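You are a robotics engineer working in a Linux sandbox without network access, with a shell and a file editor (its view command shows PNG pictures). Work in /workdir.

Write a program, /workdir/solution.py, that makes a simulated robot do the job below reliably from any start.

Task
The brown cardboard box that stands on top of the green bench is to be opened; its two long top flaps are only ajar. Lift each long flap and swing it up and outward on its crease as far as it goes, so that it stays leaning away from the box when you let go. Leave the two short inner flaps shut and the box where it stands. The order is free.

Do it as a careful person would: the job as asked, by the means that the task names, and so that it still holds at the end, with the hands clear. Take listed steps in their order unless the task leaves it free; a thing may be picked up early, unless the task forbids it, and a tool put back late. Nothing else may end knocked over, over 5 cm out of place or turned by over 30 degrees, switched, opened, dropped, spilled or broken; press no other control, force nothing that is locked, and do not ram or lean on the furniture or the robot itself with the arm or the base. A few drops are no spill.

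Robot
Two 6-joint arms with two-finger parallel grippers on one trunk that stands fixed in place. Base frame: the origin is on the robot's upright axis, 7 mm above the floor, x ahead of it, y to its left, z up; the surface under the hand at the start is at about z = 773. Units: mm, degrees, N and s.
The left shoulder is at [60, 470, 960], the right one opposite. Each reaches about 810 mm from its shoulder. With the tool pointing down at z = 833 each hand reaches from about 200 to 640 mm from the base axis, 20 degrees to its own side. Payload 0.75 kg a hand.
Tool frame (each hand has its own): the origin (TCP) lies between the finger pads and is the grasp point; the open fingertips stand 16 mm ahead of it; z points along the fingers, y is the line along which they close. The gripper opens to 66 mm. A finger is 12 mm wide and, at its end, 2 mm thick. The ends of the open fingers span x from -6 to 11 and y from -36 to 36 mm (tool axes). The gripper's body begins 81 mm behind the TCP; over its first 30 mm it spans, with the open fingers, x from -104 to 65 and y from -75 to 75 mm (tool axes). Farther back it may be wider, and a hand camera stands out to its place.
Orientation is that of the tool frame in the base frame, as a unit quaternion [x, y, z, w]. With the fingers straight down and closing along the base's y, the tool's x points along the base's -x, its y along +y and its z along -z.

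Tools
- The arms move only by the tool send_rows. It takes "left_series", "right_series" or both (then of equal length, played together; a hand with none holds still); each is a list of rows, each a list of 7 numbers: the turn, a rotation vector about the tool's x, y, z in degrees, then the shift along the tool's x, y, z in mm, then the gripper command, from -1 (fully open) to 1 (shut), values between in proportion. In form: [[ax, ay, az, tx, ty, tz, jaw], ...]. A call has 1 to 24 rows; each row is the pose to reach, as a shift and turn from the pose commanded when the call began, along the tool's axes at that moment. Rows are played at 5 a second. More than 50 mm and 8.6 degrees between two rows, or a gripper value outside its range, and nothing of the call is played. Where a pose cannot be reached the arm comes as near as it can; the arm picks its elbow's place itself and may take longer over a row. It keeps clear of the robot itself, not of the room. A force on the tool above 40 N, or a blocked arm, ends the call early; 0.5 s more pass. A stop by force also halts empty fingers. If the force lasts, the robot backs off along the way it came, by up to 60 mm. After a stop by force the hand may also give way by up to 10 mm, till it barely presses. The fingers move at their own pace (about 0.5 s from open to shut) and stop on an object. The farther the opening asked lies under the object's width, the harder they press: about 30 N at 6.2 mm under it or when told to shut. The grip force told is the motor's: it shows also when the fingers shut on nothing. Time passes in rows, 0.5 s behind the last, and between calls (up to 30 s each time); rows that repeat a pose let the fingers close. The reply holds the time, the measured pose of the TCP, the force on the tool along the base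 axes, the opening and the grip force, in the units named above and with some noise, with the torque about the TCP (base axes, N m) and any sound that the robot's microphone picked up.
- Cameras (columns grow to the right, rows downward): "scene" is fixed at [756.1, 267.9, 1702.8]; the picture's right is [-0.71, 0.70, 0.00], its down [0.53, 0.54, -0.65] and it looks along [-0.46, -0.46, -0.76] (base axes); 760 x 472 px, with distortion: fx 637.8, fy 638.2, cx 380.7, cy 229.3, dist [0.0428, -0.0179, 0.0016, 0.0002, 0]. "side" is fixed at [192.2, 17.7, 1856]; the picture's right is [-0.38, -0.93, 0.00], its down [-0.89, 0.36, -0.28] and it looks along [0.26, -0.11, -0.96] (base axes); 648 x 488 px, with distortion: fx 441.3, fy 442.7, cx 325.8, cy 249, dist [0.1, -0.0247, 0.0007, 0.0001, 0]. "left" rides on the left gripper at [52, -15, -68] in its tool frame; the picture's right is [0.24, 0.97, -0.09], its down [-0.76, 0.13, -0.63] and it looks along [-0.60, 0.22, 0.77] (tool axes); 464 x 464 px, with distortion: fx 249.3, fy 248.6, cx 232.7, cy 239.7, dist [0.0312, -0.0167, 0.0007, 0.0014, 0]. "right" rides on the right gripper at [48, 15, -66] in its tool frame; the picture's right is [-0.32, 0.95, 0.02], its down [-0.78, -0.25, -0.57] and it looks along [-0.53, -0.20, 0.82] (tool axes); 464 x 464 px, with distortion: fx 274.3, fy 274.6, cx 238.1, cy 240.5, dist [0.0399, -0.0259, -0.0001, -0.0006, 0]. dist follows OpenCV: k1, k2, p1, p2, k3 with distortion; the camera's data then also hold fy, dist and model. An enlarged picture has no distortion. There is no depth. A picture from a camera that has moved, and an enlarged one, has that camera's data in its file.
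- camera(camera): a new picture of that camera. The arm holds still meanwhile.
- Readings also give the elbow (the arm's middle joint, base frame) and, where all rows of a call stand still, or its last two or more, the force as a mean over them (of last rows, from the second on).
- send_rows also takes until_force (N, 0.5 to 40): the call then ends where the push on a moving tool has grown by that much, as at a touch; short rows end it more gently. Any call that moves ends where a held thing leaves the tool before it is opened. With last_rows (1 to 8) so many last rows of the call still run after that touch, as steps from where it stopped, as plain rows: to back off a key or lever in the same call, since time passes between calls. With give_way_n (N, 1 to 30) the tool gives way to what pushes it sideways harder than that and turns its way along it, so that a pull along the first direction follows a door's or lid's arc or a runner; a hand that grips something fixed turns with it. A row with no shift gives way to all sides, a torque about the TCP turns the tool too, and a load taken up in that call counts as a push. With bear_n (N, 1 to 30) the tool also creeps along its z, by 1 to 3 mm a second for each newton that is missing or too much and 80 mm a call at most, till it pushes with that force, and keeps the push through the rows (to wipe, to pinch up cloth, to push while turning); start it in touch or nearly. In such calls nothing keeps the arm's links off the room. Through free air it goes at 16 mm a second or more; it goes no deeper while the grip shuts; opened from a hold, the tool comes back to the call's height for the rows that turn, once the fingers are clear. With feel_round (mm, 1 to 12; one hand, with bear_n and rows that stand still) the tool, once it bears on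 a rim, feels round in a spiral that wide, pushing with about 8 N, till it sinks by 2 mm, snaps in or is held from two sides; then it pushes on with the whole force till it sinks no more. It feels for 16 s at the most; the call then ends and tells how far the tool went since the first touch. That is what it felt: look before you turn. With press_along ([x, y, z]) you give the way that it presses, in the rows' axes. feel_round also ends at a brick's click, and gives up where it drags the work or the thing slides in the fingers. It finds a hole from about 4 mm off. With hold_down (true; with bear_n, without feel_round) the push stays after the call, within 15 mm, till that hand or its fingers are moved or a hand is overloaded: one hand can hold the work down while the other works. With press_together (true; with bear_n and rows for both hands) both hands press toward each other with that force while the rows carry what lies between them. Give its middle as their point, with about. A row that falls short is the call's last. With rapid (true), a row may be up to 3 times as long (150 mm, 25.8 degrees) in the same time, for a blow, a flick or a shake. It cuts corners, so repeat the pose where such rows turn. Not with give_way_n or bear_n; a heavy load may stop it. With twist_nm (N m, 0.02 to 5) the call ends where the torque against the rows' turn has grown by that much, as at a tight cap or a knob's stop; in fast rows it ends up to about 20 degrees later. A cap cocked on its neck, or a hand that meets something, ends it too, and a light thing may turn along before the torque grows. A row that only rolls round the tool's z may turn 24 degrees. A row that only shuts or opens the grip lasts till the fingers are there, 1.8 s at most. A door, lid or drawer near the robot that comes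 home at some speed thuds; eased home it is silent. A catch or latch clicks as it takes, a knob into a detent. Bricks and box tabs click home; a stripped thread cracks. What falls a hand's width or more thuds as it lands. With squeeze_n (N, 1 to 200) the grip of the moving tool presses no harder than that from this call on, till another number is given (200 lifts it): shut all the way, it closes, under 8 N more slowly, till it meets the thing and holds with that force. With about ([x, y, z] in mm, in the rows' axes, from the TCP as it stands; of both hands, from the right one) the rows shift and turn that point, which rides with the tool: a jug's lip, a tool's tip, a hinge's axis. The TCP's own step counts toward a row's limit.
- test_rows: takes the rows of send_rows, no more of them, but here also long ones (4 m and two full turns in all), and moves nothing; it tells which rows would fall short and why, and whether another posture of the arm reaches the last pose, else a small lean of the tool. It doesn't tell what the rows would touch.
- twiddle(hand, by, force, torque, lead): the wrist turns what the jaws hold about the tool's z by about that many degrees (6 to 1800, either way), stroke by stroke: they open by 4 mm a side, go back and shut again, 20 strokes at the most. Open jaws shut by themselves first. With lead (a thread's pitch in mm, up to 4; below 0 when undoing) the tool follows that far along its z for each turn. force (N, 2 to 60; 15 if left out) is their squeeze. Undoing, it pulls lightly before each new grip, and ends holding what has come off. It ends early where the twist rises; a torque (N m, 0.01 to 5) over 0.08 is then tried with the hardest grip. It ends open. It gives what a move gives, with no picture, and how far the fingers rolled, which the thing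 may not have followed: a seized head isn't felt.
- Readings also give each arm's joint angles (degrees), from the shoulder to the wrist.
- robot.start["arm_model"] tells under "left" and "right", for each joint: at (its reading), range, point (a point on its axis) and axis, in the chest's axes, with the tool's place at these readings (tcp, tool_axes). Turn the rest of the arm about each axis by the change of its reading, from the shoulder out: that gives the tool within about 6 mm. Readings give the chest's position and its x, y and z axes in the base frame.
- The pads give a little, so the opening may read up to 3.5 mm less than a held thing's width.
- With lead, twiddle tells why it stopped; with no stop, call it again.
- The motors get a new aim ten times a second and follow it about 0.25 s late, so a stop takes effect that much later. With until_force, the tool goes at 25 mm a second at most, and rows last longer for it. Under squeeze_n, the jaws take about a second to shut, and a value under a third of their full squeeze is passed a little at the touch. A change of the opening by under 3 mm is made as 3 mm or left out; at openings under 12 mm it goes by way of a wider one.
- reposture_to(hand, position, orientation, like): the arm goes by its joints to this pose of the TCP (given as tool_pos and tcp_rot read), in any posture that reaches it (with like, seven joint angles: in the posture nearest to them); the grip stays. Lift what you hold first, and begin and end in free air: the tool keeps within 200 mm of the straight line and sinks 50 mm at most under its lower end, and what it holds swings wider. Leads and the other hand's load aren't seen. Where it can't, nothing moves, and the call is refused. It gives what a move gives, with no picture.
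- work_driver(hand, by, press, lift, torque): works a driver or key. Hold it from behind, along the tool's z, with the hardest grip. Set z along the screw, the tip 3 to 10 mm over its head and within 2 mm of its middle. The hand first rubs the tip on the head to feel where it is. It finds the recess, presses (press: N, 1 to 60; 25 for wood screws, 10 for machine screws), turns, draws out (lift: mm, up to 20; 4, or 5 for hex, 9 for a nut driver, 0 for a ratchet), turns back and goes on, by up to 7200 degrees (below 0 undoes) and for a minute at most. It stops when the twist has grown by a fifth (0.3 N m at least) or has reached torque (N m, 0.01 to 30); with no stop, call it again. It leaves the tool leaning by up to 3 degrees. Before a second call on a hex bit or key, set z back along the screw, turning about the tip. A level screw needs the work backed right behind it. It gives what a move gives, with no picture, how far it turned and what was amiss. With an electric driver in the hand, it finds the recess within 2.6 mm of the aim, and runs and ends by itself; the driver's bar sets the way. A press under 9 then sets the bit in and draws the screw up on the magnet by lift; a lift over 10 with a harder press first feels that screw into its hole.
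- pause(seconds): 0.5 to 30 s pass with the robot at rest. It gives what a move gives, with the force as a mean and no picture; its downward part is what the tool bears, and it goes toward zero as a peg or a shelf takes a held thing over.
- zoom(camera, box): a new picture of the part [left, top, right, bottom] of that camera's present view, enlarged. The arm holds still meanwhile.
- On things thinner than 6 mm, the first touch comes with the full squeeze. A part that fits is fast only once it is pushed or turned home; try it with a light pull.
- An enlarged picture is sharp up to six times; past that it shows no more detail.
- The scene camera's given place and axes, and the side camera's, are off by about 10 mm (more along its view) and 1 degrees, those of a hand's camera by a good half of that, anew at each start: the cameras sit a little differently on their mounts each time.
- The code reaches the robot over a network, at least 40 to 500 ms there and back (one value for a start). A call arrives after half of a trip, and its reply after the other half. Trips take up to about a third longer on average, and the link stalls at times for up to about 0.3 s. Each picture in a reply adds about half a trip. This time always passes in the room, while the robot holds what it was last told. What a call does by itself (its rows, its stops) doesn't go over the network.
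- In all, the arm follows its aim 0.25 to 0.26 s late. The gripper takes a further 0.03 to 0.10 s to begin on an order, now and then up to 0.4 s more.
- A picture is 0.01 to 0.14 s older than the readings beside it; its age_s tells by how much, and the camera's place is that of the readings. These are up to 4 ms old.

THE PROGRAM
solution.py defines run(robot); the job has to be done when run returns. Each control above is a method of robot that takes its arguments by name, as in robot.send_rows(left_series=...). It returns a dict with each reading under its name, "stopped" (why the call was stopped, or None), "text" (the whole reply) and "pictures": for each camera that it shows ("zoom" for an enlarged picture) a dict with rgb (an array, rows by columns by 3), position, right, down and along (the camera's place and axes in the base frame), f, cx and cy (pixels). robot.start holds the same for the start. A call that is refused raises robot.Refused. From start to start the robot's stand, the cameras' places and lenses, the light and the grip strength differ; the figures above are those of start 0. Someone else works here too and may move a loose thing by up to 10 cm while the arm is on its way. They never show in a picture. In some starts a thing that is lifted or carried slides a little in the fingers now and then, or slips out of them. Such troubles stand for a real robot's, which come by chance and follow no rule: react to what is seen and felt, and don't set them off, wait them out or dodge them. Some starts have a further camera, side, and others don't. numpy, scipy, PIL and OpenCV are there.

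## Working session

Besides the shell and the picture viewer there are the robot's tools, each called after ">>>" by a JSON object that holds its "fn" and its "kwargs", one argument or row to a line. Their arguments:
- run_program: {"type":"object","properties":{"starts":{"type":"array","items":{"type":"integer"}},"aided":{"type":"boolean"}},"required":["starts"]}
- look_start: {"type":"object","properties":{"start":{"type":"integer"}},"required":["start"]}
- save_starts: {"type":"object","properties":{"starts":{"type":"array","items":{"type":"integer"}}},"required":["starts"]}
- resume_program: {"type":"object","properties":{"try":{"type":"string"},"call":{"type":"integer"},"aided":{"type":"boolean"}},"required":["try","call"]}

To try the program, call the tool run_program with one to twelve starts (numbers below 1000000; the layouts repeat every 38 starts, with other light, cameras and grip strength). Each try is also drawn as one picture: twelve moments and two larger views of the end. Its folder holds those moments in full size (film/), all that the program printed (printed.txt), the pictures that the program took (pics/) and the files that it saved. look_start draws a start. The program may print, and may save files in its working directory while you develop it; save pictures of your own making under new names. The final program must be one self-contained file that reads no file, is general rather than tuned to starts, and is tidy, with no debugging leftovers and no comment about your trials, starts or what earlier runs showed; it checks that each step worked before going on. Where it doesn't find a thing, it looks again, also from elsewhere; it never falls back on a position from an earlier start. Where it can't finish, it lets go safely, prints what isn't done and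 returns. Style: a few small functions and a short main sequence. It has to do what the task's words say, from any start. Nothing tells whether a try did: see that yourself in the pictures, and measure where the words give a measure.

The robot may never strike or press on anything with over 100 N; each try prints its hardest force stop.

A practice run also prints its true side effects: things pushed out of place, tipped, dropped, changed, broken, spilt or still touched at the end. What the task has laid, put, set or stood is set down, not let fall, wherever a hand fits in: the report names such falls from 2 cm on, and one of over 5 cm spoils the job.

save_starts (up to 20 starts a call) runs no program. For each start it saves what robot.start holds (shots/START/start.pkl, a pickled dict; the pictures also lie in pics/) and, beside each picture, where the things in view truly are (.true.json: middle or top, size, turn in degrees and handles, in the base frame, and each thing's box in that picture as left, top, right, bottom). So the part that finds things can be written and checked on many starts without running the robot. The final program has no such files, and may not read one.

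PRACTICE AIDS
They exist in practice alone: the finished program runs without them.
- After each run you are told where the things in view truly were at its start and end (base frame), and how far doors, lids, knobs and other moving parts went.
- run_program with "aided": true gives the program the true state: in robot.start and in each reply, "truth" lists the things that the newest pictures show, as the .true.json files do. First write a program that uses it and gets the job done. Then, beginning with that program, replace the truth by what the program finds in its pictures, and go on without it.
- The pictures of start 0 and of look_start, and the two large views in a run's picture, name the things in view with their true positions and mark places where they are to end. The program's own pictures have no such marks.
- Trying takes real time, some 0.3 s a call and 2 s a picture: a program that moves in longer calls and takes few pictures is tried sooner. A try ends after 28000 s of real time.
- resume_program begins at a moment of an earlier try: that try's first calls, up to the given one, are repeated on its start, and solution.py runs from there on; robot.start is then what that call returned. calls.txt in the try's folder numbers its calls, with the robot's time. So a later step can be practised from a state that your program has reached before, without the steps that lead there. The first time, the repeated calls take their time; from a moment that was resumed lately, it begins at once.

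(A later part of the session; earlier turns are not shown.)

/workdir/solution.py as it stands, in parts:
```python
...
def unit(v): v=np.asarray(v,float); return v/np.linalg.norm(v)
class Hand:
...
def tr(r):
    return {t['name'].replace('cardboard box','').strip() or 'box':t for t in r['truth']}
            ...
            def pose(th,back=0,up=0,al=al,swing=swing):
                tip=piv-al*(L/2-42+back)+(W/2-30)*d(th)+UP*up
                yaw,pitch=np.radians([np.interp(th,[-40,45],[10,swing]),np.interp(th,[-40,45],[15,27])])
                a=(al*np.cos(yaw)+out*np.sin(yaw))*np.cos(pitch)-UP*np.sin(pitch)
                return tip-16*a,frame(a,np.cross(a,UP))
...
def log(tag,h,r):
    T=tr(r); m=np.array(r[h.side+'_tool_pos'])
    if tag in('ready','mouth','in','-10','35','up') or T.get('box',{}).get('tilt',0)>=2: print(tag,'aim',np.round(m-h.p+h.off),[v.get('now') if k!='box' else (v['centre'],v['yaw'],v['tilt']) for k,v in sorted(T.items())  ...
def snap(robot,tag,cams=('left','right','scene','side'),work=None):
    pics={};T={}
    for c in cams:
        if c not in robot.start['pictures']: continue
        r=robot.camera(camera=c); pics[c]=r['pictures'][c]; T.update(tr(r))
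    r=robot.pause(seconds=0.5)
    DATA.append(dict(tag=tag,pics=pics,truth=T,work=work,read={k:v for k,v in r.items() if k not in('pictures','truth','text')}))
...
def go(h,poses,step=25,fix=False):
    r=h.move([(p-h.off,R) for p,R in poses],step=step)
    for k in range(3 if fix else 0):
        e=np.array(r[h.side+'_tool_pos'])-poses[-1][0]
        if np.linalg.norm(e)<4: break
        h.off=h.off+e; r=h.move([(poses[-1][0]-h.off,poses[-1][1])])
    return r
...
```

>>> {"fn": "run_program", "kwargs": {
  "starts": [0,2,16,10],
  "aided": true
}}

```text
start 0: the program ran to its end; ended at 81 s after 77 calls; force stops 0; side effects: none; picture: runs/009_start0/film.png
truly, at the start (base frame, mm): cardboard box back flap middle [424.0, -56.0, 957.0], turned to -48.2 degrees (shut -90.0, open 60.0); cardboard box front flap middle [582.0, -85.0, 957.0], turned to -48.2 degrees (shut -90.0, open 60.0); cardboard box left flap middle [484.0, -171.0, 911.0], turned to -90.0 degrees (shut -90.0, open 60.0); cardboard box right flap middle [521.0, 30.0, 911.0], turned to -90.0 degrees (shut -90.0, open 60.0); cardboard box middle [503.0, -71.0, 842.0], turned 80.0 degrees
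truly, at the end (base frame, mm): cardboard box back flap middle [324.0, -37.0, 947.0], turned to 60.0 degrees (shut -90.0, open 60.0); cardboard box front flap middle [681.0, -103.0, 947.0], turned to 60.0 degrees (shut -90.0, open 60.0); cardboard box left flap middle [484.0, -171.0, 911.0], turned to -90.0 degrees (shut -90.0, open 60.0)
truly, parts that move: cardboard box back flap turns from -90 (shut) to 60 (open) degrees: -48.2 at the start, -48.2 to 60 on the way, 60 at the end; cardboard box front flap turns from -90 (shut) to 60 (open) degrees: -48.2 at the start, -48.4 to 60 on the way, 60 at the end; cardboard box left flap turns from -90 (shut) to 60 (open) degrees: -90 at the start, -90 to -90 on the way, -90 at the end; cardboard box right flap turns from -90 (shut) to 60 (open) degrees: -90 at the start, -90 to -90 on the way, -90 at the end; finished handle number eleven power button slides from 0 (shut) to 1 (open) mm: -0 at the start, -0 to -0 on the way, -0 at the end; finished handle number eleven mode button slides from 0 (shut) to 1 (open) mm: -0 at the start, -0 to -0 on the way, -0 at the end; finished handle number eleven plus button slides from 0 (shut) to 1 (open) mm: -0 at the start, -0 to -0 on the way, -0 at the end; finished handle number eleven minus button slides from 0 (shut) to 1 (open) mm: -0 at the start, -0 to -0 on the way, -0 at the end
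back flap 35 right 10
ready aim [-1. -2. -0.] [-48.2, ([503.0, -71.0, 842.0], 80.0, 0), -48.2] []
mouth aim [-11.  -5. -10.] [-48.2, ([503.0, -71.0, 842.0], 80.0, 0), -48.2] []
in aim [ -9.  -4. -11.] [-48.2, ([503.0, -71.0, 842.0], 80.0, 0), -48.2] []
-10 aim [ -1.  -4. -17.] [3.0, ([502.0, -70.0, 842.0], 80.0, 0), -48.2] []
35 aim [ -3.  -3. -14.] [51.9, ([502.0, -70.0, 842.0], 80.0, 0), -48.2] []
47 aim [ -4.  -3. -12.] [60.0, ([500.0, -70.0, 845.0], 80.0, 2), -48.4] []
up aim [ -4.  -2. -11.] [60.0, ([502.0, -70.0, 842.0], 80.0, 0), -48.4] []
front flap 22 right 30
ready aim [-0. -2. -2.] [60.0, ([502.0, -70.0, 842.0], 80.0, 0), -48.4] []
mouth aim [-6. -3. -9.] [60.0, ([502.0, -70.0, 842.0], 80.0, 0), -48.4] []
in aim [ -9.  -3. -10.] [60.0, ([502.0, -70.0, 842.0], 80.0, 0), -48.4] []
-10 aim [ -7.  -1. -13.] [60.0, ([502.0, -70.0, 842.0], 80.0, 0), -9.7] []
35 aim [ -6.  -4. -13.] [60.0, ([502.0, -70.0, 842.0], 80.0, 0), 38.6] []
59 aim [ -8.   0. -12.] [60.0, ([507.0, -71.0, 850.0], 80.0, 4), 60.0] []
up aim [  1.   0. -32.] [60.0, ([503.0, -70.0, 842.0], 80.0, 0), 60.0, None] []

start 2: the program ran to its end; ended at 104 s after 86 calls; force stops 0; side effects: none; picture: runs/009_start2/film.png
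truly, at the start (base frame, mm): cardboard box back flap middle [400.0, -59.0, 956.0], turned to -48.1 degrees (shut -90.0, open 60.0); cardboard box front flap middle [541.0, 12.0, 956.0], turned to -48.1 degrees (shut -90.0, open 60.0); cardboard box right flap middle [426.0, 66.0, 910.0], turned to -90.0 degrees (shut -90.0, open 60.0); cardboard box left flap middle [515.0, -113.0, 910.0], turned to -90.0 degrees (shut -90.0, open 60.0); cardboard box middle [470.0, -24.0, 842.0], turned 117.0 degrees
truly, at the end (base frame, mm): cardboard box back flap middle [310.0, -100.0, 945.0], turned to 60.0 degrees (shut -90.0, open 60.0); cardboard box front flap middle [631.0, 56.0, 945.0], turned to 60.0 degrees (shut -90.0, open 60.0); cardboard box left flap middle [514.0, -113.0, 910.0], turned to -90.0 degrees (shut -90.0, open 60.0); cardboard box right flap middle [427.0, 68.0, 910.0], turned to -90.0 degrees (shut -90.0, open 60.0)
truly, parts that move: cardboard box back flap turns from -90 (shut) to 60 (open) degrees: -48.1 at the start, -48.1 to 60 on the way, 60 at the end; cardboard box front flap turns from -90 (shut) to 60 (open) degrees: -48.1 at the start, -48.5 to 60 on the way, 60 at the end; cardboard box right flap turns from -90 (shut) to 60 (open) degrees: -90 at the start, -90 to -90 on the way, -90 at the end; cardboard box left flap turns from -90 (shut) to 60 (open) degrees: -90 at the start, -90 to -90 on the way, -90 at the end; finished handle number eleven power button slides from 0 (shut) to 1 (open) mm: -0 at the start, -0 to -0 on the way, -0 at the end; finished handle number eleven mode button slides from 0 (shut) to 1 (open) mm: -0 at the start, -0 to -0 on the way, -0 at the end; finished handle number eleven plus button slides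 from 0 (shut) to 1 (open) mm: -0 at the start, -0 to -0 on the way, -0 at the end; finished handle number eleven minus button slides from 0 (shut) to 1 (open) mm: -0 at the start, -0 to -0 on the way, -0 at the end
back flap 24 left 40
ready aim [-7.  4. -8.] [-48.1, ([470.0, -24.0, 842.0], 117.0, 0), -48.1] []
mouth aim [-7.  6. -9.] [-48.1, ([470.0, -24.0, 842.0], 117.0, 0), -48.1] []
in aim [ -7.   6. -10.] [-48.1, ([470.0, -24.0, 842.0], 117.0, 0), -48.1] []
-10 aim [ -2.   5. -27.] [-11.0, ([470.0, -24.0, 842.0], 117.0, 0), -48.2] []
35 aim [ -4.   6. -10.] [31.2, ([470.0, -24.0, 842.0], 117.0, 0), -48.2] []
71 aim [-2.  3. -3.] [60.0, ([466.0, -26.0, 850.0], 117.0, 3), -48.5] []
up aim [ -3.  -0. -14.] [60.0, ([470.0, -24.0, 842.0], 117.0, 0), -48.5] []
front flap 11 left 10
ready aim [ -5.   4. -12.] [60.0, ([470.0, -24.0, 842.0], 117.0, 0), -48.5] []
mouth aim [-7.  4. -9.] [60.0, ([470.0, -24.0, 842.0], 117.0, 0), -48.5] []
in aim [ -5.   5. -11.] [60.0, ([470.0, -24.0, 842.0], 117.0, 0), -48.5] []
-10 aim [ -6.   1. -24.] [60.0, ([471.0, -24.0, 842.0], 116.0, 0), 0.7] []
35 aim [ -6.   2. -14.] [60.0, ([471.0, -24.0, 842.0], 116.0, 0), 40.3] []
63 aim [ -6.   1. -11.] [60.0, ([475.0, -22.0, 850.0], 116.0, 3), 60.0] []
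up aim [  1.   0. -23.] [60.0, ([471.0, -22.0, 842.0], 116.0, 0), 60.0] []

start 16: the program ran to its end; ended at 78 s after 82 calls; force stops 0; side effects: none; picture: runs/009_start16/film.png
truly, at the start (base frame, mm): cardboard box back flap middle [377.0, 91.0, 973.0], turned to -48.4 degrees (shut -90.0, open 60.0); cardboard box front flap middle [553.0, 72.0, 973.0], turned to -48.4 degrees (shut -90.0, open 60.0); cardboard box left flap middle [453.0, -30.0, 922.0], turned to -90.0 degrees (shut -90.0, open 60.0); cardboard box right flap middle [477.0, 193.0, 922.0], turned to -90.0 degrees (shut -90.0, open 60.0); cardboard box middle [465.0, 82.0, 846.0], turned 84.0 degrees
truly, at the end (base frame, mm): cardboard box back flap middle [266.0, 103.0, 962.0], turned to 60.0 degrees (shut -90.0, open 60.0); cardboard box front flap middle [664.0, 60.0, 962.0], turned to 60.0 degrees (shut -90.0, open 60.0); cardboard box right flap middle [477.0, 193.0, 922.0], turned to -90.0 degrees (shut -90.0, open 60.0)
truly, parts that move: cardboard box back flap turns from -90 (shut) to 60 (open) degrees: -48.4 at the start, -48.4 to 60 on the way, 60 at the end; cardboard box front flap turns from -90 (shut) to 60 (open) degrees: -48.4 at the start, -48.7 to 60 on the way, 60 at the end; cardboard box left flap turns from -90 (shut) to 60 (open) degrees: -90 at the start, -90 to -90 on the way, -90 at the end; cardboard box right flap turns from -90 (shut) to 60 (open) degrees: -90 at the start, -90 to -90 on the way, -90 at the end; finished handle number eleven minus button slides from 0 (shut) to 1 (open) mm: -0 at the start, -0 to -0 on the way, -0 at the end; finished handle number eleven plus button slides from 0 (shut) to 1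 (open) mm: -0 at the start, -0 to -0 on the way, -0 at the end; finished handle number eleven mode button slides from 0 (shut) to 1 (open) mm: -0 at the start, -0 to -0 on the way, -0 at the end; finished handle number eleven power button slides from 0 (shut) to 1 (open) mm: -0 at the start, -0 to -0 on the way, -0 at the end
back flap 41 right 30
ready aim [-7. -4. -8.] [-48.4, ([465.0, 82.0, 846.0], 84.0, 0), -48.4] []
mouth aim [-7. -7. -9.] [-48.4, ([465.0, 82.0, 846.0], 84.0, 0), -48.4] []
in aim [ -6.  -7. -11.] [-48.4, ([465.0, 82.0, 846.0], 84.0, 0), -48.4] []
-10 aim [  3.  -2. -24.] [-8.6, ([465.0, 82.0, 846.0], 84.0, 0), -48.4] []
35 aim [ -1.  -2. -20.] [41.5, ([465.0, 82.0, 846.0], 84.0, 0), -48.5] []
59 aim [  0.  -3. -13.] [60.0, ([462.0, 82.0, 852.0], 84.0, 2), -48.6] []
up aim [ -1.   0. -14.] [60.0, ([465.0, 82.0, 846.0], 84.0, 0), -48.7] []
front flap 15 left 50
ready aim [ -5.   4. -47.] [60.0, ([465.0, 82.0, 846.0], 84.0, 0), -48.7] []
mouth aim [ -1.   5. -37.] [60.0, ([465.0, 82.0, 846.0], 84.0, 0), -48.7] []
in aim [  1.   4. -39.] [60.0, ([465.0, 82.0, 846.0], 84.0, 0), -48.7] []
-10 aim [ -0.   5. -41.] [60.0, ([465.0, 82.0, 846.0], 84.0, 0), -6.5] []
35 aim [ -2.   5. -30.] [60.0, ([465.0, 82.0, 846.0], 84.0, 0), 34.0] []
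67 aim [ -3.   2. -23.] [60.0, ([467.0, 81.0, 850.0], 84.0, 2), 60.0] []
up aim [  4.   2. -59.] [60.0, ([465.0, 82.0, 846.0], 84.0, 0), 60.0] []

start 10: the program ran to its end; ended at 81 s after 85 calls; force stops 0; side effects: none; picture: runs/009_start10/film.png
truly, at the start (base frame, mm): cardboard box back flap middle [390.0, 120.0, 980.0], turned to -48.3 degrees (shut -90.0, open 60.0); cardboard box front flap middle [559.0, 103.0, 980.0], turned to -48.3 degrees (shut -90.0, open 60.0); cardboard box right flap middle [485.0, 219.0, 931.0], turned to -90.0 degrees (shut -90.0, open 60.0); cardboard box left flap middle [464.0, 4.0, 931.0], turned to -90.0 degrees (shut -90.0, open 60.0); cardboard box middle [474.0, 111.0, 858.0], turned 84.0 degrees
truly, at the end (base frame, mm): cardboard box back flap middle [283.0, 132.0, 969.0], turned to 60.0 degrees (shut -90.0, open 60.0); cardboard box front flap middle [667.0, 92.0, 969.0], turned to 60.0 degrees (shut -90.0, open 60.0); cardboard box right flap middle [487.0, 220.0, 931.0], turned to -90.0 degrees (shut -90.0, open 60.0)
truly, parts that move: cardboard box back flap turns from -90 (shut) to 60 (open) degrees: -48.3 at the start, -48.3 to 60 on the way, 60 at the end; cardboard box front flap turns from -90 (shut) to 60 (open) degrees: -48.3 at the start, -48.5 to 60 on the way, 60 at the end; cardboard box right flap turns from -90 (shut) to 60 (open) degrees: -90 at the start, -90 to -90 on the way, -90 at the end; cardboard box left flap turns from -90 (shut) to 60 (open) degrees: -90 at the start, -90 to -90 on the way, -90 at the end; finished handle number eleven power button slides from 0 (shut) to 1 (open) mm: -0 at the start, -0 to -0 on the way, -0 at the end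; finished handle number eleven mode button slides from 0 (shut) to 1 (open) mm: -0 at the start, -0 to -0 on the way, -0 at the end
back flap 40 right 30
ready aim [ -7.  -7. -11.] [-48.3, ([474.0, 111.0, 858.0], 84.0, 0), -48.3] []
mouth aim [ -6.  -7. -12.] [-48.3, ([474.0, 111.0, 858.0], 84.0, 0), -48.3] []
in aim [ -5.  -8. -13.] [-48.3, ([474.0, 111.0, 858.0], 84.0, 0), -48.3] []
-10 aim [  1.  -3. -26.] [-1.1, ([474.0, 112.0, 858.0], 84.0, 0), -48.3] []
35 aim [ -0.  -4. -25.] [51.5, ([474.0, 112.0, 858.0], 84.0, 0), -48.4] []
51 aim [ -1.  -5. -19.] [60.0, ([470.0, 112.0, 865.0], 84.0, 3), -48.5] []
up aim [ -1.   0. -16.] [60.0, ([474.0, 112.0, 858.0], 84.0, 0), -48.5] []
front flap 19 left 50
ready aim [ -1.   4. -50.] [60.0, ([474.0, 112.0, 858.0], 84.0, 0), -48.5] []
mouth aim [  0.  -0. -37.] [60.0, ([474.0, 112.0, 858.0], 84.0, 0), -48.5] []
in aim [  2.   3. -40.] [60.0, ([474.0, 112.0, 858.0], 84.0, 0), -47.9] []
-10 aim [  1.   2. -47.] [60.0, ([474.0, 112.0, 858.0], 84.0, 0), -3.1] []
35 aim [ -2.   2. -31.] [60.0, ([474.0, 112.0, 858.0], 84.0, 0), 32.5] []
71 aim [ -3.   1. -27.] [60.0, ([477.0, 111.0, 864.0], 84.0, 3), 60.0] []
up aim [  2.   0. -52.] [60.0, ([475.0, 112.0, 858.0], 84.0, 0), 60.0] []
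```

```bash
cd /workdir && ls && ls dev runs && cat solution.py
```

```text
dev
pics
runs
shots
solution.py
start0
summ.py
dev:
a.png
finger.py
kin.py
kin2.py
l0.png
lib0.py
plan.py
r0.png
sc0.png
sc1.png
sheet.py
si0.png

runs:
003_start0
004_start4
005_start0
005_start16
005_start2
005_start25
006_start0
006_start16
006_start3
006_start4
007_start0
007_start10
007_start16
007_start2
007_start21
007_start6
008_start0
008_start16
009_start0
009_start10
009_start16
009_start2
import numpy as np, time, pickle
from scipy.spatial.transform import Rotation as Rot, Slerp
UP=np.array([0,0,1.])
def unit(v): v=np.asarray(v,float); return v/np.linalg.norm(v)
class Hand:
    def __init__(s, robot, side):
        s.robot, s.side = robot, side
        s.p=np.array(robot.start[side+'_tool_pos']); s.R=Rot.from_quat(robot.start[side+'_tcp_rot']); s.jaw=-1
    def rows(s, poses, step=30, turn=7):
        out=[]; p,R=s.p,s.R
        for q,Q in poses:
            n=int(max(1,np.ceil(np.linalg.norm(q-p)/step),np.ceil(np.degrees((R.inv()*Q).magnitude())/turn)))
            rv=(R.inv()*Q).as_rotvec()
            out+=[(p+(q-p)*k/n, R*Rot.from_rotvec(rv*k/n)) for k in range(1,n+1)]
            p,R=q,Q
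        return out
    def rel(s,poses):
        return [[*map(float,(s.R.inv()*Q).as_rotvec(degrees=True)),*map(float,s.R.inv().apply(q-s.p)),s.jaw] for q,Q in poses]
    def move(s,poses,step=30,turn=7,**kw):
        poses=s.rows(poses,step,turn)
        for i in range(0,len(poses),24):
            part=poses[i:i+24]
            r=s.robot.send_rows(**{s.side+'_series':s.rel(part)},**kw)
            s.p,s.R=part[-1]
            if r['stopped'] or 'out of reach' in r['text']: print(r['text']); raise SystemError('stop')
        return r
    def goto(s,p,R):
        r=s.robot.reposture_to(hand=s.side,position=list(map(float,p)),orientation=list(map(float,R.as_quat())))
        s.p,s.R=np.array(p,float),R
        return r
def frame(z,yhint):
    z=unit(z); y=unit(yhint-z*(z@yhint)); return Rot.from_matrix(np.c_[np.cross(y,z),y,z])
def tr(r):
    return {t['name'].replace('cardboard box','').strip() or 'box':t for t in r['truth']}
def ease(side,p,R):
    a=R.as_matrix()[:,2]; w=p-200*a-np.array([60,470 if side=='left' else -470,960.]); D=np.linalg.norm(w)
    if D>600: return (600-D)/2
    w=w/D; lift=unit(UP-w*w[2]); fore=w*D/606-lift*np.sqrt(1-(D/606)**2)
    bend=np.degrees(np.arccos(fore@a))
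    return min((600-D)/2,bend-15,126-bend,(D-150)/2)
def plans(T,name,shift=np.zeros(3)):
    c=np.array(T['box']['centre']); L,W,H=T['box']['size']; piv=np.array(T[name]['pivot']); out=unit((piv-c)*[1,1,0]); piv=piv+shift
    d=lambda a:out*np.sin(np.radians(a))+UP*np.cos(np.radians(a))
    res=[]
    for side,sg in(('left',1),('right',-1)):
        al=np.cross(UP,out); al*=-np.sign(al[1])*sg
        for swing in(10,20,30,40,50,60):
            def pose(th,back=0,up=0,al=al,swing=swing):
                tip=piv-al*(L/2-42+back)+(W/2-30)*d(th)+UP*up
                yaw,pitch=np.radians([np.interp(th,[-40,45],[10,swing]),np.interp(th,[-40,45],[15,27])])
                a=(al*np.cos(yaw)+out*np.sin(yaw))*np.cos(pitch)-UP*np.sin(pitch)
                return tip-16*a,frame(a,np.cross(a,UP))
            P=[pose(-68,150)]+[pose(t) for t in(-68,-40,-10,20,45,68)]+[pose(60,0,60)]
            res.append((min(ease(side,*p) for p in P),side,swing,pose,out,al,P))
    return max(res,key=lambda r:min(r[0],25)-r[2]*0.01+r[0]*0.01)
DATA=[]
def log(tag,h,r):
    T=tr(r); m=np.array(r[h.side+'_tool_pos'])
    if tag in('ready','mouth','in','-10','35','up') or T.get('box',{}).get('tilt',0)>=2: print(tag,'aim',np.round(m-h.p+h.off),[v.get('now') if k!='box' else (v['centre'],v['yaw'],v['tilt']) for k,v in sorted(T.items()) if k[:4] in('back','fron','box')], [k for k in r if 'reach' in k])
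def snap(robot,tag,cams=('left','right','scene','side'),work=None):
    pics={};T={}
    for c in cams:
        if c not in robot.start['pictures']: continue
        r=robot.camera(camera=c); pics[c]=r['pictures'][c]; T.update(tr(r))
    r=robot.pause(seconds=0.5)
    DATA.append(dict(tag=tag,pics=pics,truth=T,work=work,read={k:v for k,v in r.items() if k not in('pictures','truth','text')}))
def post(side):
    sg=1 if side=='left' else -1
    a=unit([0.03,-sg,-0.42]); return np.array([450,430*sg,1170.]), frame(a,np.cross(a,UP))
def go(h,poses,step=25,fix=False):
    r=h.move([(p-h.off,R) for p,R in poses],step=step)
    for k in range(3 if fix else 0):
        e=np.array(r[h.side+'_tool_pos'])-poses[-1][0]
        if np.linalg.norm(e)<4: break
        h.off=h.off+e; r=h.move([(poses[-1][0]-h.off,poses[-1][1])])
    return r
def run(robot):
    try: run2(robot)
    except SystemError: print('ABORT')
    pickle.dump(DATA,open('data.pkl','wb'))
def run2(robot):
    T=tr(robot.start)
    hands={s:Hand(robot,s) for s in('left','right')}
    for s,h in hands.items(): h.goto(*post(s)); h.off=np.zeros(3)
    robot.pause(seconds=0.5)
    snap(robot,'ajar')
    for name in ('back flap','front flap'):
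        m,side,sw,pose,out,al,P=plans(T,name); print(name,round(m),side,sw)
        h=hands[side]; o='left' if side=='right' else 'right'; h.off=np.zeros(3)
        r=go(h,[pose(-68,180,60),pose(-68,180),pose(-68,150)],fix=True); log('ready',h,r)
        snap(robot,name+' ready',(o,'scene',side),side)
        h.jaw=1
        r=go(h,[pose(-68,70)],fix=True); log('mouth',h,r)
        r=go(h,[pose(-68)],step=12); log('in',h,r)
        r=go(h,[pose(th) for th in range(-65,-9,5)],step=12); log('-10',h,r)
        snap(robot,name+' -10',(o,),side)
        r=go(h,[pose(th) for th in range(-5,36,5)],step=12); log('35',h,r)
        snap(robot,name+' 35',(o,'scene'),side)
        for th in range(39,80,4):
            r=go(h,[pose(th)],step=10); log(f'{th}',h,r)
            if tr(r)[name]['now']>54: snap(robot,name+f' {th}',(o,),side)
            if tr(r)['box']['tilt']>=2: break
        r=go(h,[pose(th-12,0,25),pose(th-12,110,60)],step=15); log('up',h,r)
        h.jaw=-1
        r=h.move([post(side)]); log('post',h,r)
        robot.pause(seconds=0.5)
        snap(robot,name+' done')
    pickle.dump(DATA,open('data.pkl','wb'))
```

```bash
cd /workdir && cat dev/kin.py dev/sheet.py && cat shots/0/pics/*scene*.true.json | head -120; nproc; python3 -c "import cv2, scipy, numpy; print(cv2.__version__, scipy.__version__, numpy.__version__)"
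```

```text
import pickle,json,glob,numpy as np
from scipy.spatial.transform import Rotation as Rot
UP=np.array([0,0,1.])
def unit(v): v=np.asarray(v,float); return v/np.linalg.norm(v)
def frame(z,yhint):
    z=unit(z); y=unit(yhint-z*(z@yhint)); return Rot.from_matrix(np.c_[np.cross(y,z),y,z])
def truth(i):
    th={}
    for f in glob.glob(f'/workdir/shots/{i}/pics/*.true.json'):
        for t in json.load(open(f))['things']: th[t['name'].replace('cardboard box','').strip() or 'box']=t
    return th
def ik(side,p,R):
    """returns wrist distance, shoulder elevation, forearm roll, wrist pitch, wrist roll"""
    S=np.array([60,470 if side=='left' else -470,960.]); M=R.as_matrix(); a=M[:,2]
    w=p-200*a-S; h=unit(w*[1,1,0]); D=np.linalg.norm(w); rho=w@h
    if D>605.7: return D,np.nan,np.nan,np.nan,np.nan
    el=np.arctan2(w[2],rho)+np.arccos((305.9**2+D*D-300**2)/(2*305.9*D))
    E=305.9*(h*np.cos(el)+UP*np.sin(el)); f=unit(w-E); y=np.cross(UP,h); dn=np.cross(y,f)
    pitch=np.degrees(np.arccos(f@a)); ax=unit(np.cross(f,a))
    roll=np.degrees(np.arctan2(np.cross(y,ax)@f,y@ax))
    wr=np.degrees(np.arctan2(np.cross(ax,M[:,1])@a,ax@M[:,1]))
    return D,np.degrees(el),roll,pitch,wr
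if __name__=='__main__':
    s=pickle.load(open('/workdir/shots/0/start.pkl','rb'))
    for side in('left','right'): print(np.round(ik(side,np.array(s[side+'_tool_pos']),Rot.from_quat(s[side+'_tcp_rot'])),1),s[side+'_joint angles'])
    for side,sg in(('left',1),('right',-1)):
        p=np.array([440,460*sg,1130.]); z=unit(np.array([460,0,900])-p)
        for yh in ([sg,0,0],[0,1,0],[sg,1,0]): print('post',side,yh,np.round(ik(side,p,frame(z,np.array(yh,float))),1))
    for name,tilt,lean in(('back flap',(20,20),0.6),('front flap',(35,50),0.7)):
      res=[]
      for i in range(38):
        T=truth(i); c=np.array(T['box']['centre']); L,W,H=T['box']['size']; piv=np.array(T[name]['pivot']); out=unit((piv-c)*[1,1,0])
        best=[]
        for side,sg in(('left',1),('right',-1)):
            al=np.cross(UP,out); al*=np.sign(al[1])*-sg
            base=piv-al*L*0.25; J=[]
            for th in (-58,-48,-20,0,30,60,68):
                t=np.radians(np.interp(th,[-50,60],tilt)); d=lambda a:out*np.sin(a)+UP*np.cos(a)
                z=unit(-d(-t)+lean*al); tip=base+(W/2-2)*d(np.radians(th))-35*d(max(np.radians(th),-t))
                J.append(ik(side,tip-16*z,frame(z,np.array([0,1.,0]))))
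                if th in(-58,68): J.append(ik(side,tip-16*z+UP*90,frame(z,np.array([0,1.,0]))))
            J=np.array(J); best.append((J[:,0].max(),side,J))
        D,side,J=min(best,key=lambda b:b[0]); res.append(J)
        if D>575: print(name,i,side,round(D),np.round(np.nanmin(J,0)),np.round(np.nanmax(J,0)))
      res=np.concatenate(res); print(name,np.round(np.nanmin(res,0)),np.round(np.nanmax(res,0)))
import pickle,numpy as np,sys
from PIL import Image, ImageDraw
def sheet(cam,ids,out,w=480,cols=4):
    ims=[]
    for i in ids:
        s=pickle.load(open(f'shots/{i}/start.pkl','rb'))
        im=Image.fromarray(s['pictures'][cam]['rgb']); h=int(im.height*w/im.width); im=im.resize((w,h)); ImageDraw.Draw(im).text((4,4),str(i),fill='red'); ims.append(im)
    H=max(i.height for i in ims)
    S=Image.new('RGB',(w*cols,H*((len(ims)+cols-1)//cols)))
    for k,im in enumerate(ims): S.paste(im,(k%cols*w,k//cols*H))
    S.save(out)
sheet('scene',range(20),'dev/sc0.png')
sheet('scene',range(20,40),'dev/sc1.png')
sheet('side',range(20),'dev/si0.png',400,5)
sheet('right',range(20),'dev/r0.png',380,5)
sheet('left',range(20),'dev/l0.png',380,5)
{"time_s": 0.0, "things": [{"name": "cardboard box back flap", "centre": [424.0, -56.0, 957.0], "handles": [[466.0, -64.0, 995.0]], "moves": "turns", "axis": [-0.18, -0.98, 0.0], "pivot": [377.0, -48.0, 915.0], "now": -48.2, "shut_open": [-90.0, 60.0], "box": [290, 241, 486, 427]}, {"name": "cardboard box front flap", "centre": [582.0, -85.0, 957.0], "handles": [[540.0, -77.0, 995.0]], "moves": "turns", "axis": [0.18, 0.98, 0.0], "pivot": [628.0, -94.0, 915.0], "now": -48.2, "shut_open": [-90.0, 60.0], "box": [195, 263, 384, 473]}, {"name": "cardboard box left flap", "centre": [484.0, -171.0, 911.0], "handles": [[495.0, -114.0, 911.0]], "moves":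 "turns", "axis": [0.98, -0.18, 0.0], "pivot": [473.0, -234.0, 911.0], "now": -90.0, "shut_open": [-90.0, 60.0], "box": [269, 270, 357, 355]}, {"name": "cardboard box right flap", "centre": [521.0, 30.0, 911.0], "handles": [[511.0, -27.0, 911.0]], "moves": "turns", "axis": [-0.98, 0.18, 0.0], "pivot": [533.0, 93.0, 911.0], "now": -90.0, "shut_open": [-90.0, 60.0], "box": [342, 369, 483, 473]}, {"name": "cardboard box", "centre": [503.0, -71.0, 842.0], "size": [336.0, 258.0, 137.0], "yaw": 80.0, "tilt": 0, "foot_top_z": [773.0, 910.0], "box": [195, 330, 488, 473]}]}2
4.12.0 1.16.1 2.3.5
```

```bash
cd /workdir && cat > dev/view.py <<'E'
import pickle,sys,numpy as np
from PIL import Image, ImageDraw
def tile(ims,out,cols=4,w=480):
    ims=[(t,Image.fromarray(i) if isinstance(i,np.ndarray) else i) for t,i in ims]
    ims=[(t,i.resize((w,int(i.height*w/i.width)))) for t,i in ims]
    H=max(i.height for t,i in ims)
    S=Image.new('RGB',(w*cols,H*((len(ims)+cols-1)//cols)))
    for k,(t,im) in enumerate(ims):
        ImageDraw.Draw(im).text((4,4),t,fill='red'); S.paste(im,(k%cols*w,k//cols*H))
    S.save(out)
if __name__=='__main__':
    D=pickle.load(open(sys.argv[1]+'/data.pkl','rb'))
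    ims=[(f"{d['tag']} {c} {d['truth'].get('back flap',{}).get('now')} {d['truth'].get('front flap',{}).get('now')}",p['rgb']) for d in D for c,p in d['pics'].items() if c!='side' or d['tag']=='ajar']
    print(len(ims)); tile(ims,'dev/a.png',5,400)
E
python3 dev/view.py runs/009_start0
```

```text
29
```

View /workdir/dev/a.png

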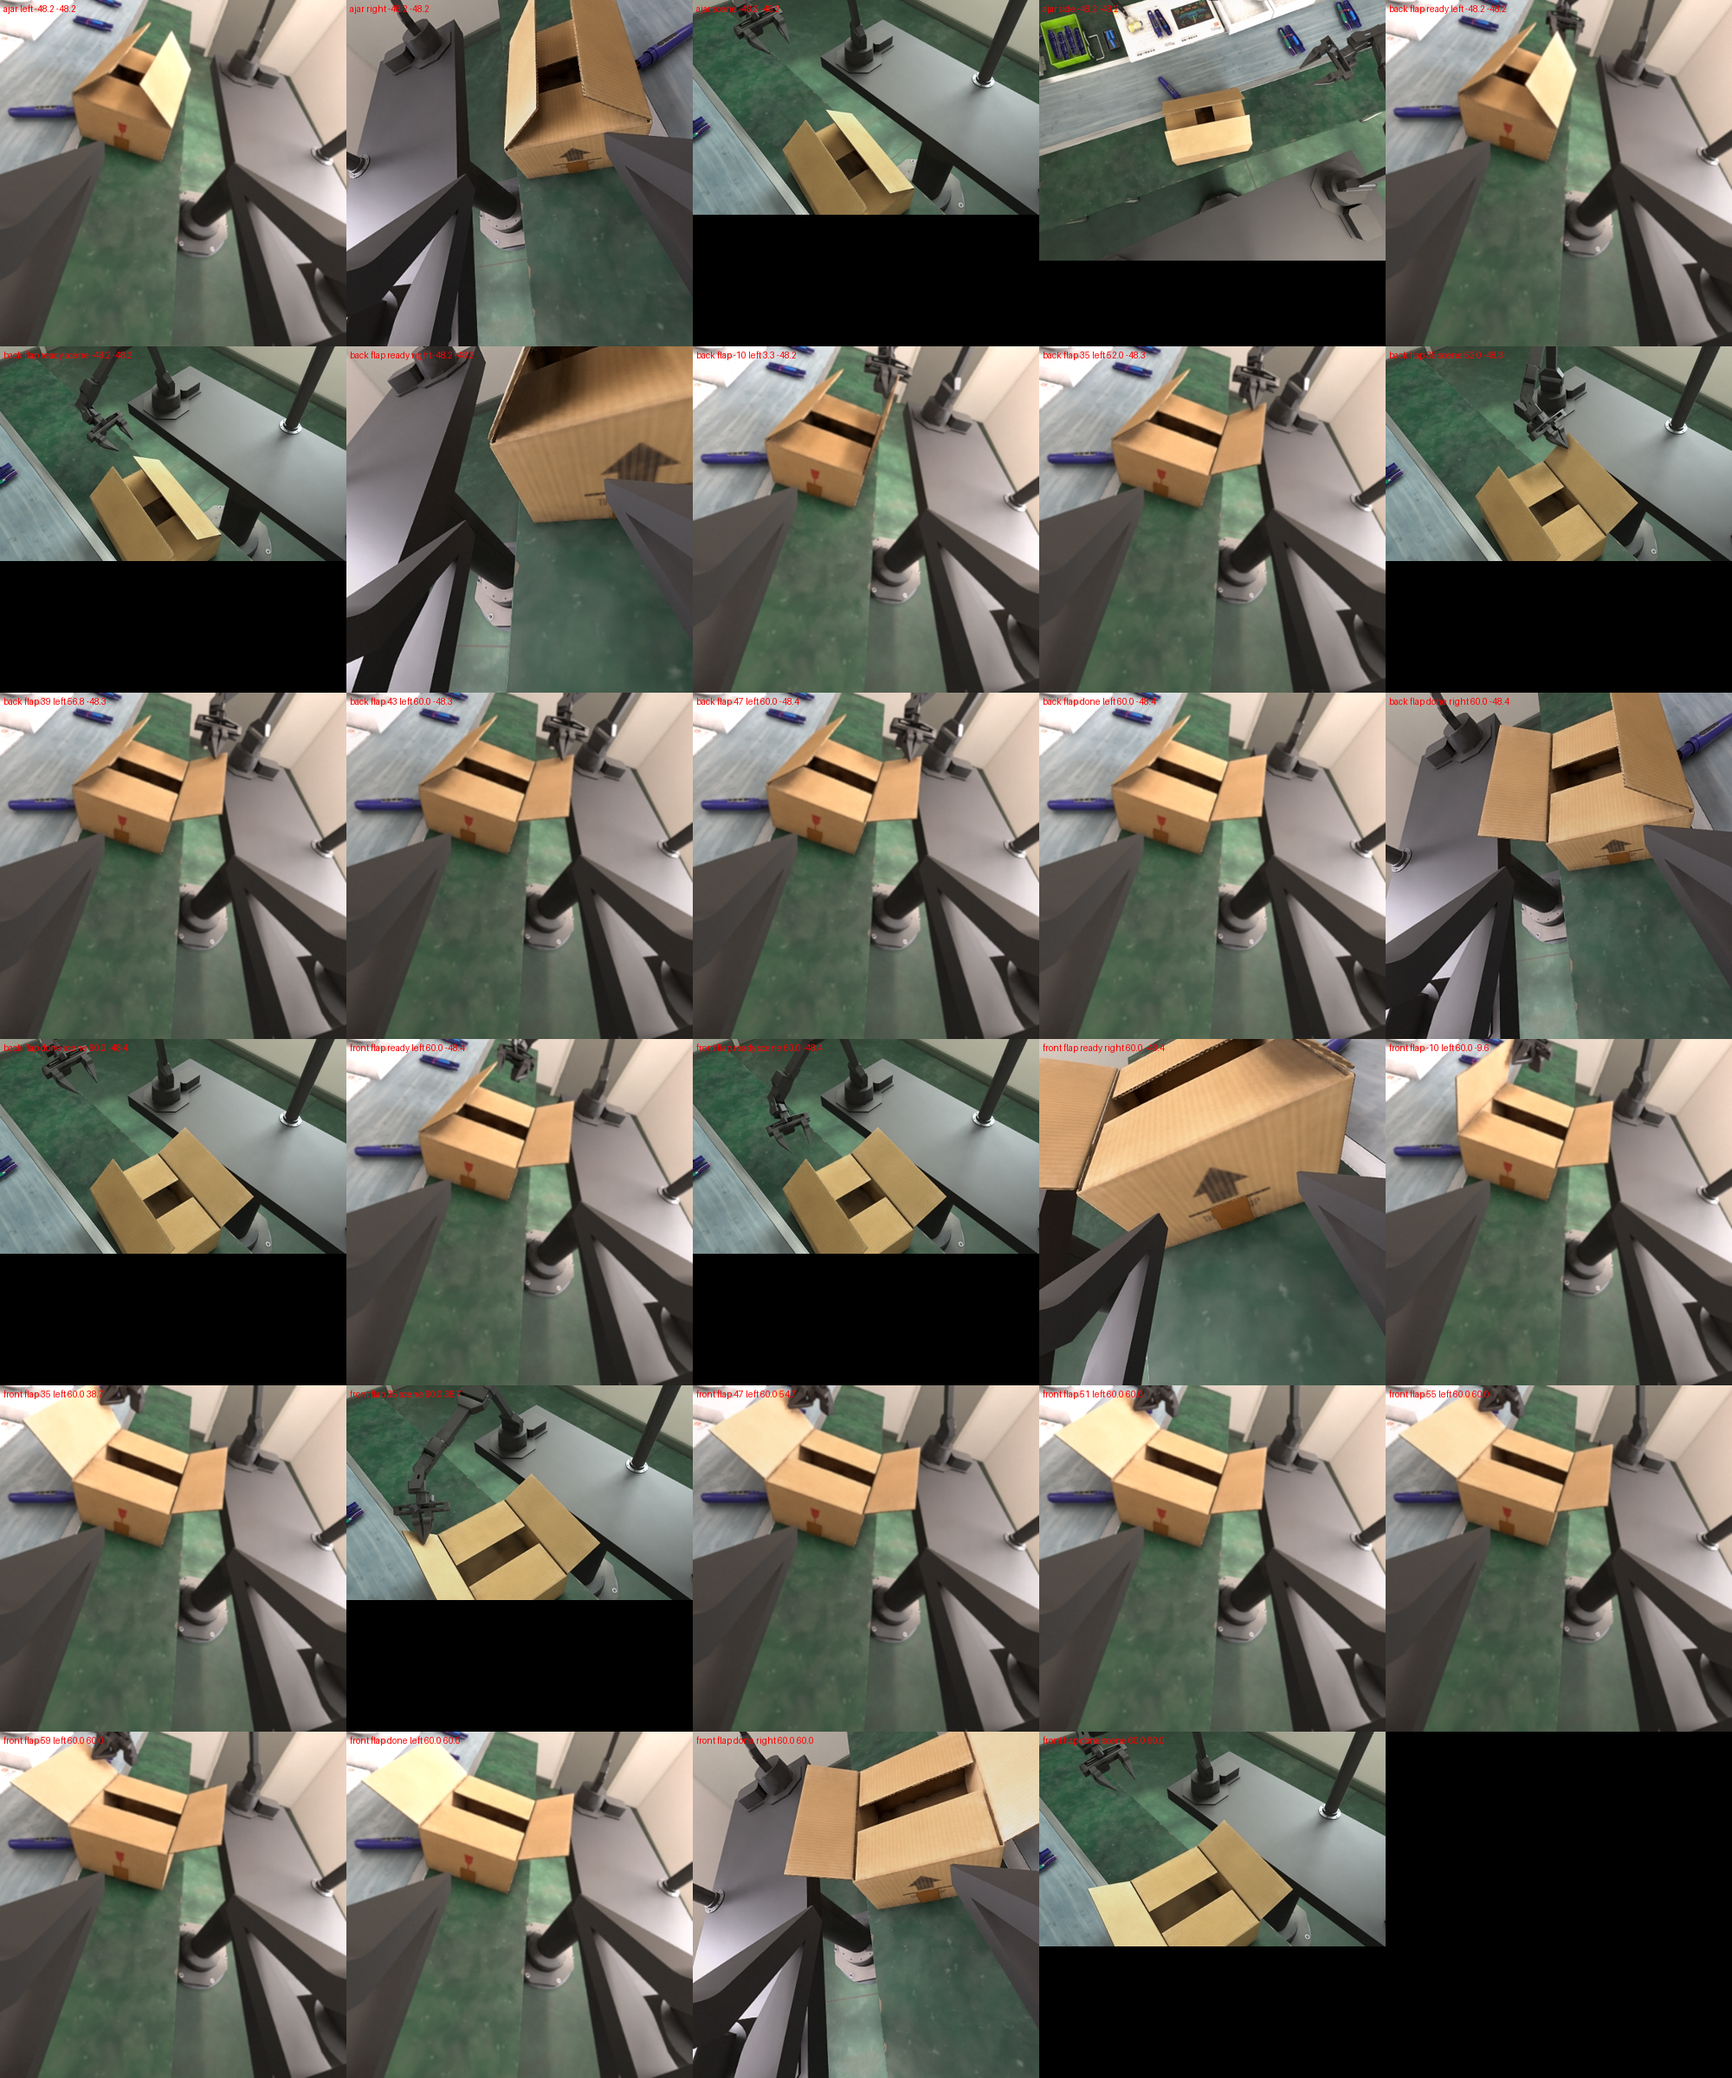

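```bash
cd /workdir && cp solution.py dev/collect1.py && python3 - <<'E'
s=open('solution.py').read()
s=s.replace("a=unit([0.03,-sg,-0.42]); return np.array([450,430*sg,1170.])","a=unit([0.03,-sg,-0.33]); return np.array([450,450*sg,1180.])")
s=s.replace("""        r=go(h,[pose(-68,180,60),pose(-68,180),pose(-68,150)],fix=True); log('ready',h,r)
        snap(robot,name+' ready',(o,'scene',side),side)
        h.jaw=1
""","""        r=go(h,[pose(-68,170,120),pose(-68,160,50)]); log('ready',h,r)
        snap(robot,name+' ready',(o,'scene','side',side),side)
        h.jaw=1
        r=go(h,[pose(-68,130)],fix=True)
""")
s=s.replace("        snap(robot,name+' -10',(o,),side)\n","")
s=s.replace("snap(robot,name+' 35',(o,'scene'),side)","snap(robot,name+' 35',(o,'scene','side'),side)")
s=s.replace("if tr(r)[name]['now']>54: snap","if tr(r)[name]['now']>56: snap")
s=s.replace("        snap(robot,name+' done')\n","    snap(robot,'done')\n")
s=s.replace("np.round(m-h.p+h.off)","np.round(m-h.p-h.off)")
open('solution.py','w').write(s)
E
tail -32 solution.py
```

```text
def run(robot):
    try: run2(robot)
    except SystemError: print('ABORT')
    pickle.dump(DATA,open('data.pkl','wb'))
def run2(robot):
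    T=tr(robot.start)
    hands={s:Hand(robot,s) for s in('left','right')}
    for s,h in hands.items(): h.goto(*post(s)); h.off=np.zeros(3)
    robot.pause(seconds=0.5)
    snap(robot,'ajar')
    for name in ('back flap','front flap'):
        m,side,sw,pose,out,al,P=plans(T,name); print(name,round(m),side,sw)
        h=hands[side]; o='left' if side=='right' else 'right'; h.off=np.zeros(3)
        r=go(h,[pose(-68,170,120),pose(-68,160,50)]); log('ready',h,r)
        snap(robot,name+' ready',(o,'scene','side',side),side)
        h.jaw=1
        r=go(h,[pose(-68,130)],fix=True)
        r=go(h,[pose(-68,70)],fix=True); log('mouth',h,r)
        r=go(h,[pose(-68)],step=12); log('in',h,r)
        r=go(h,[pose(th) for th in range(-65,-9,5)],step=12); log('-10',h,r)
        r=go(h,[pose(th) for th in range(-5,36,5)],step=12); log('35',h,r)
        snap(robot,name+' 35',(o,'scene','side'),side)
        for th in range(39,80,4):
            r=go(h,[pose(th)],step=10); log(f'{th}',h,r)
            if tr(r)[name]['now']>56: snap(robot,name+f' {th}',(o,),side)
            if tr(r)['box']['tilt']>=2: break
        r=go(h,[pose(th-12,0,25),pose(th-12,110,60)],step=15); log('up',h,r)
        h.jaw=-1
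        r=h.move([post(side)]); log('post',h,r)
        robot.pause(seconds=0.5)
    snap(robot,'done')
    pickle.dump(DATA,open('data.pkl','wb'))
```

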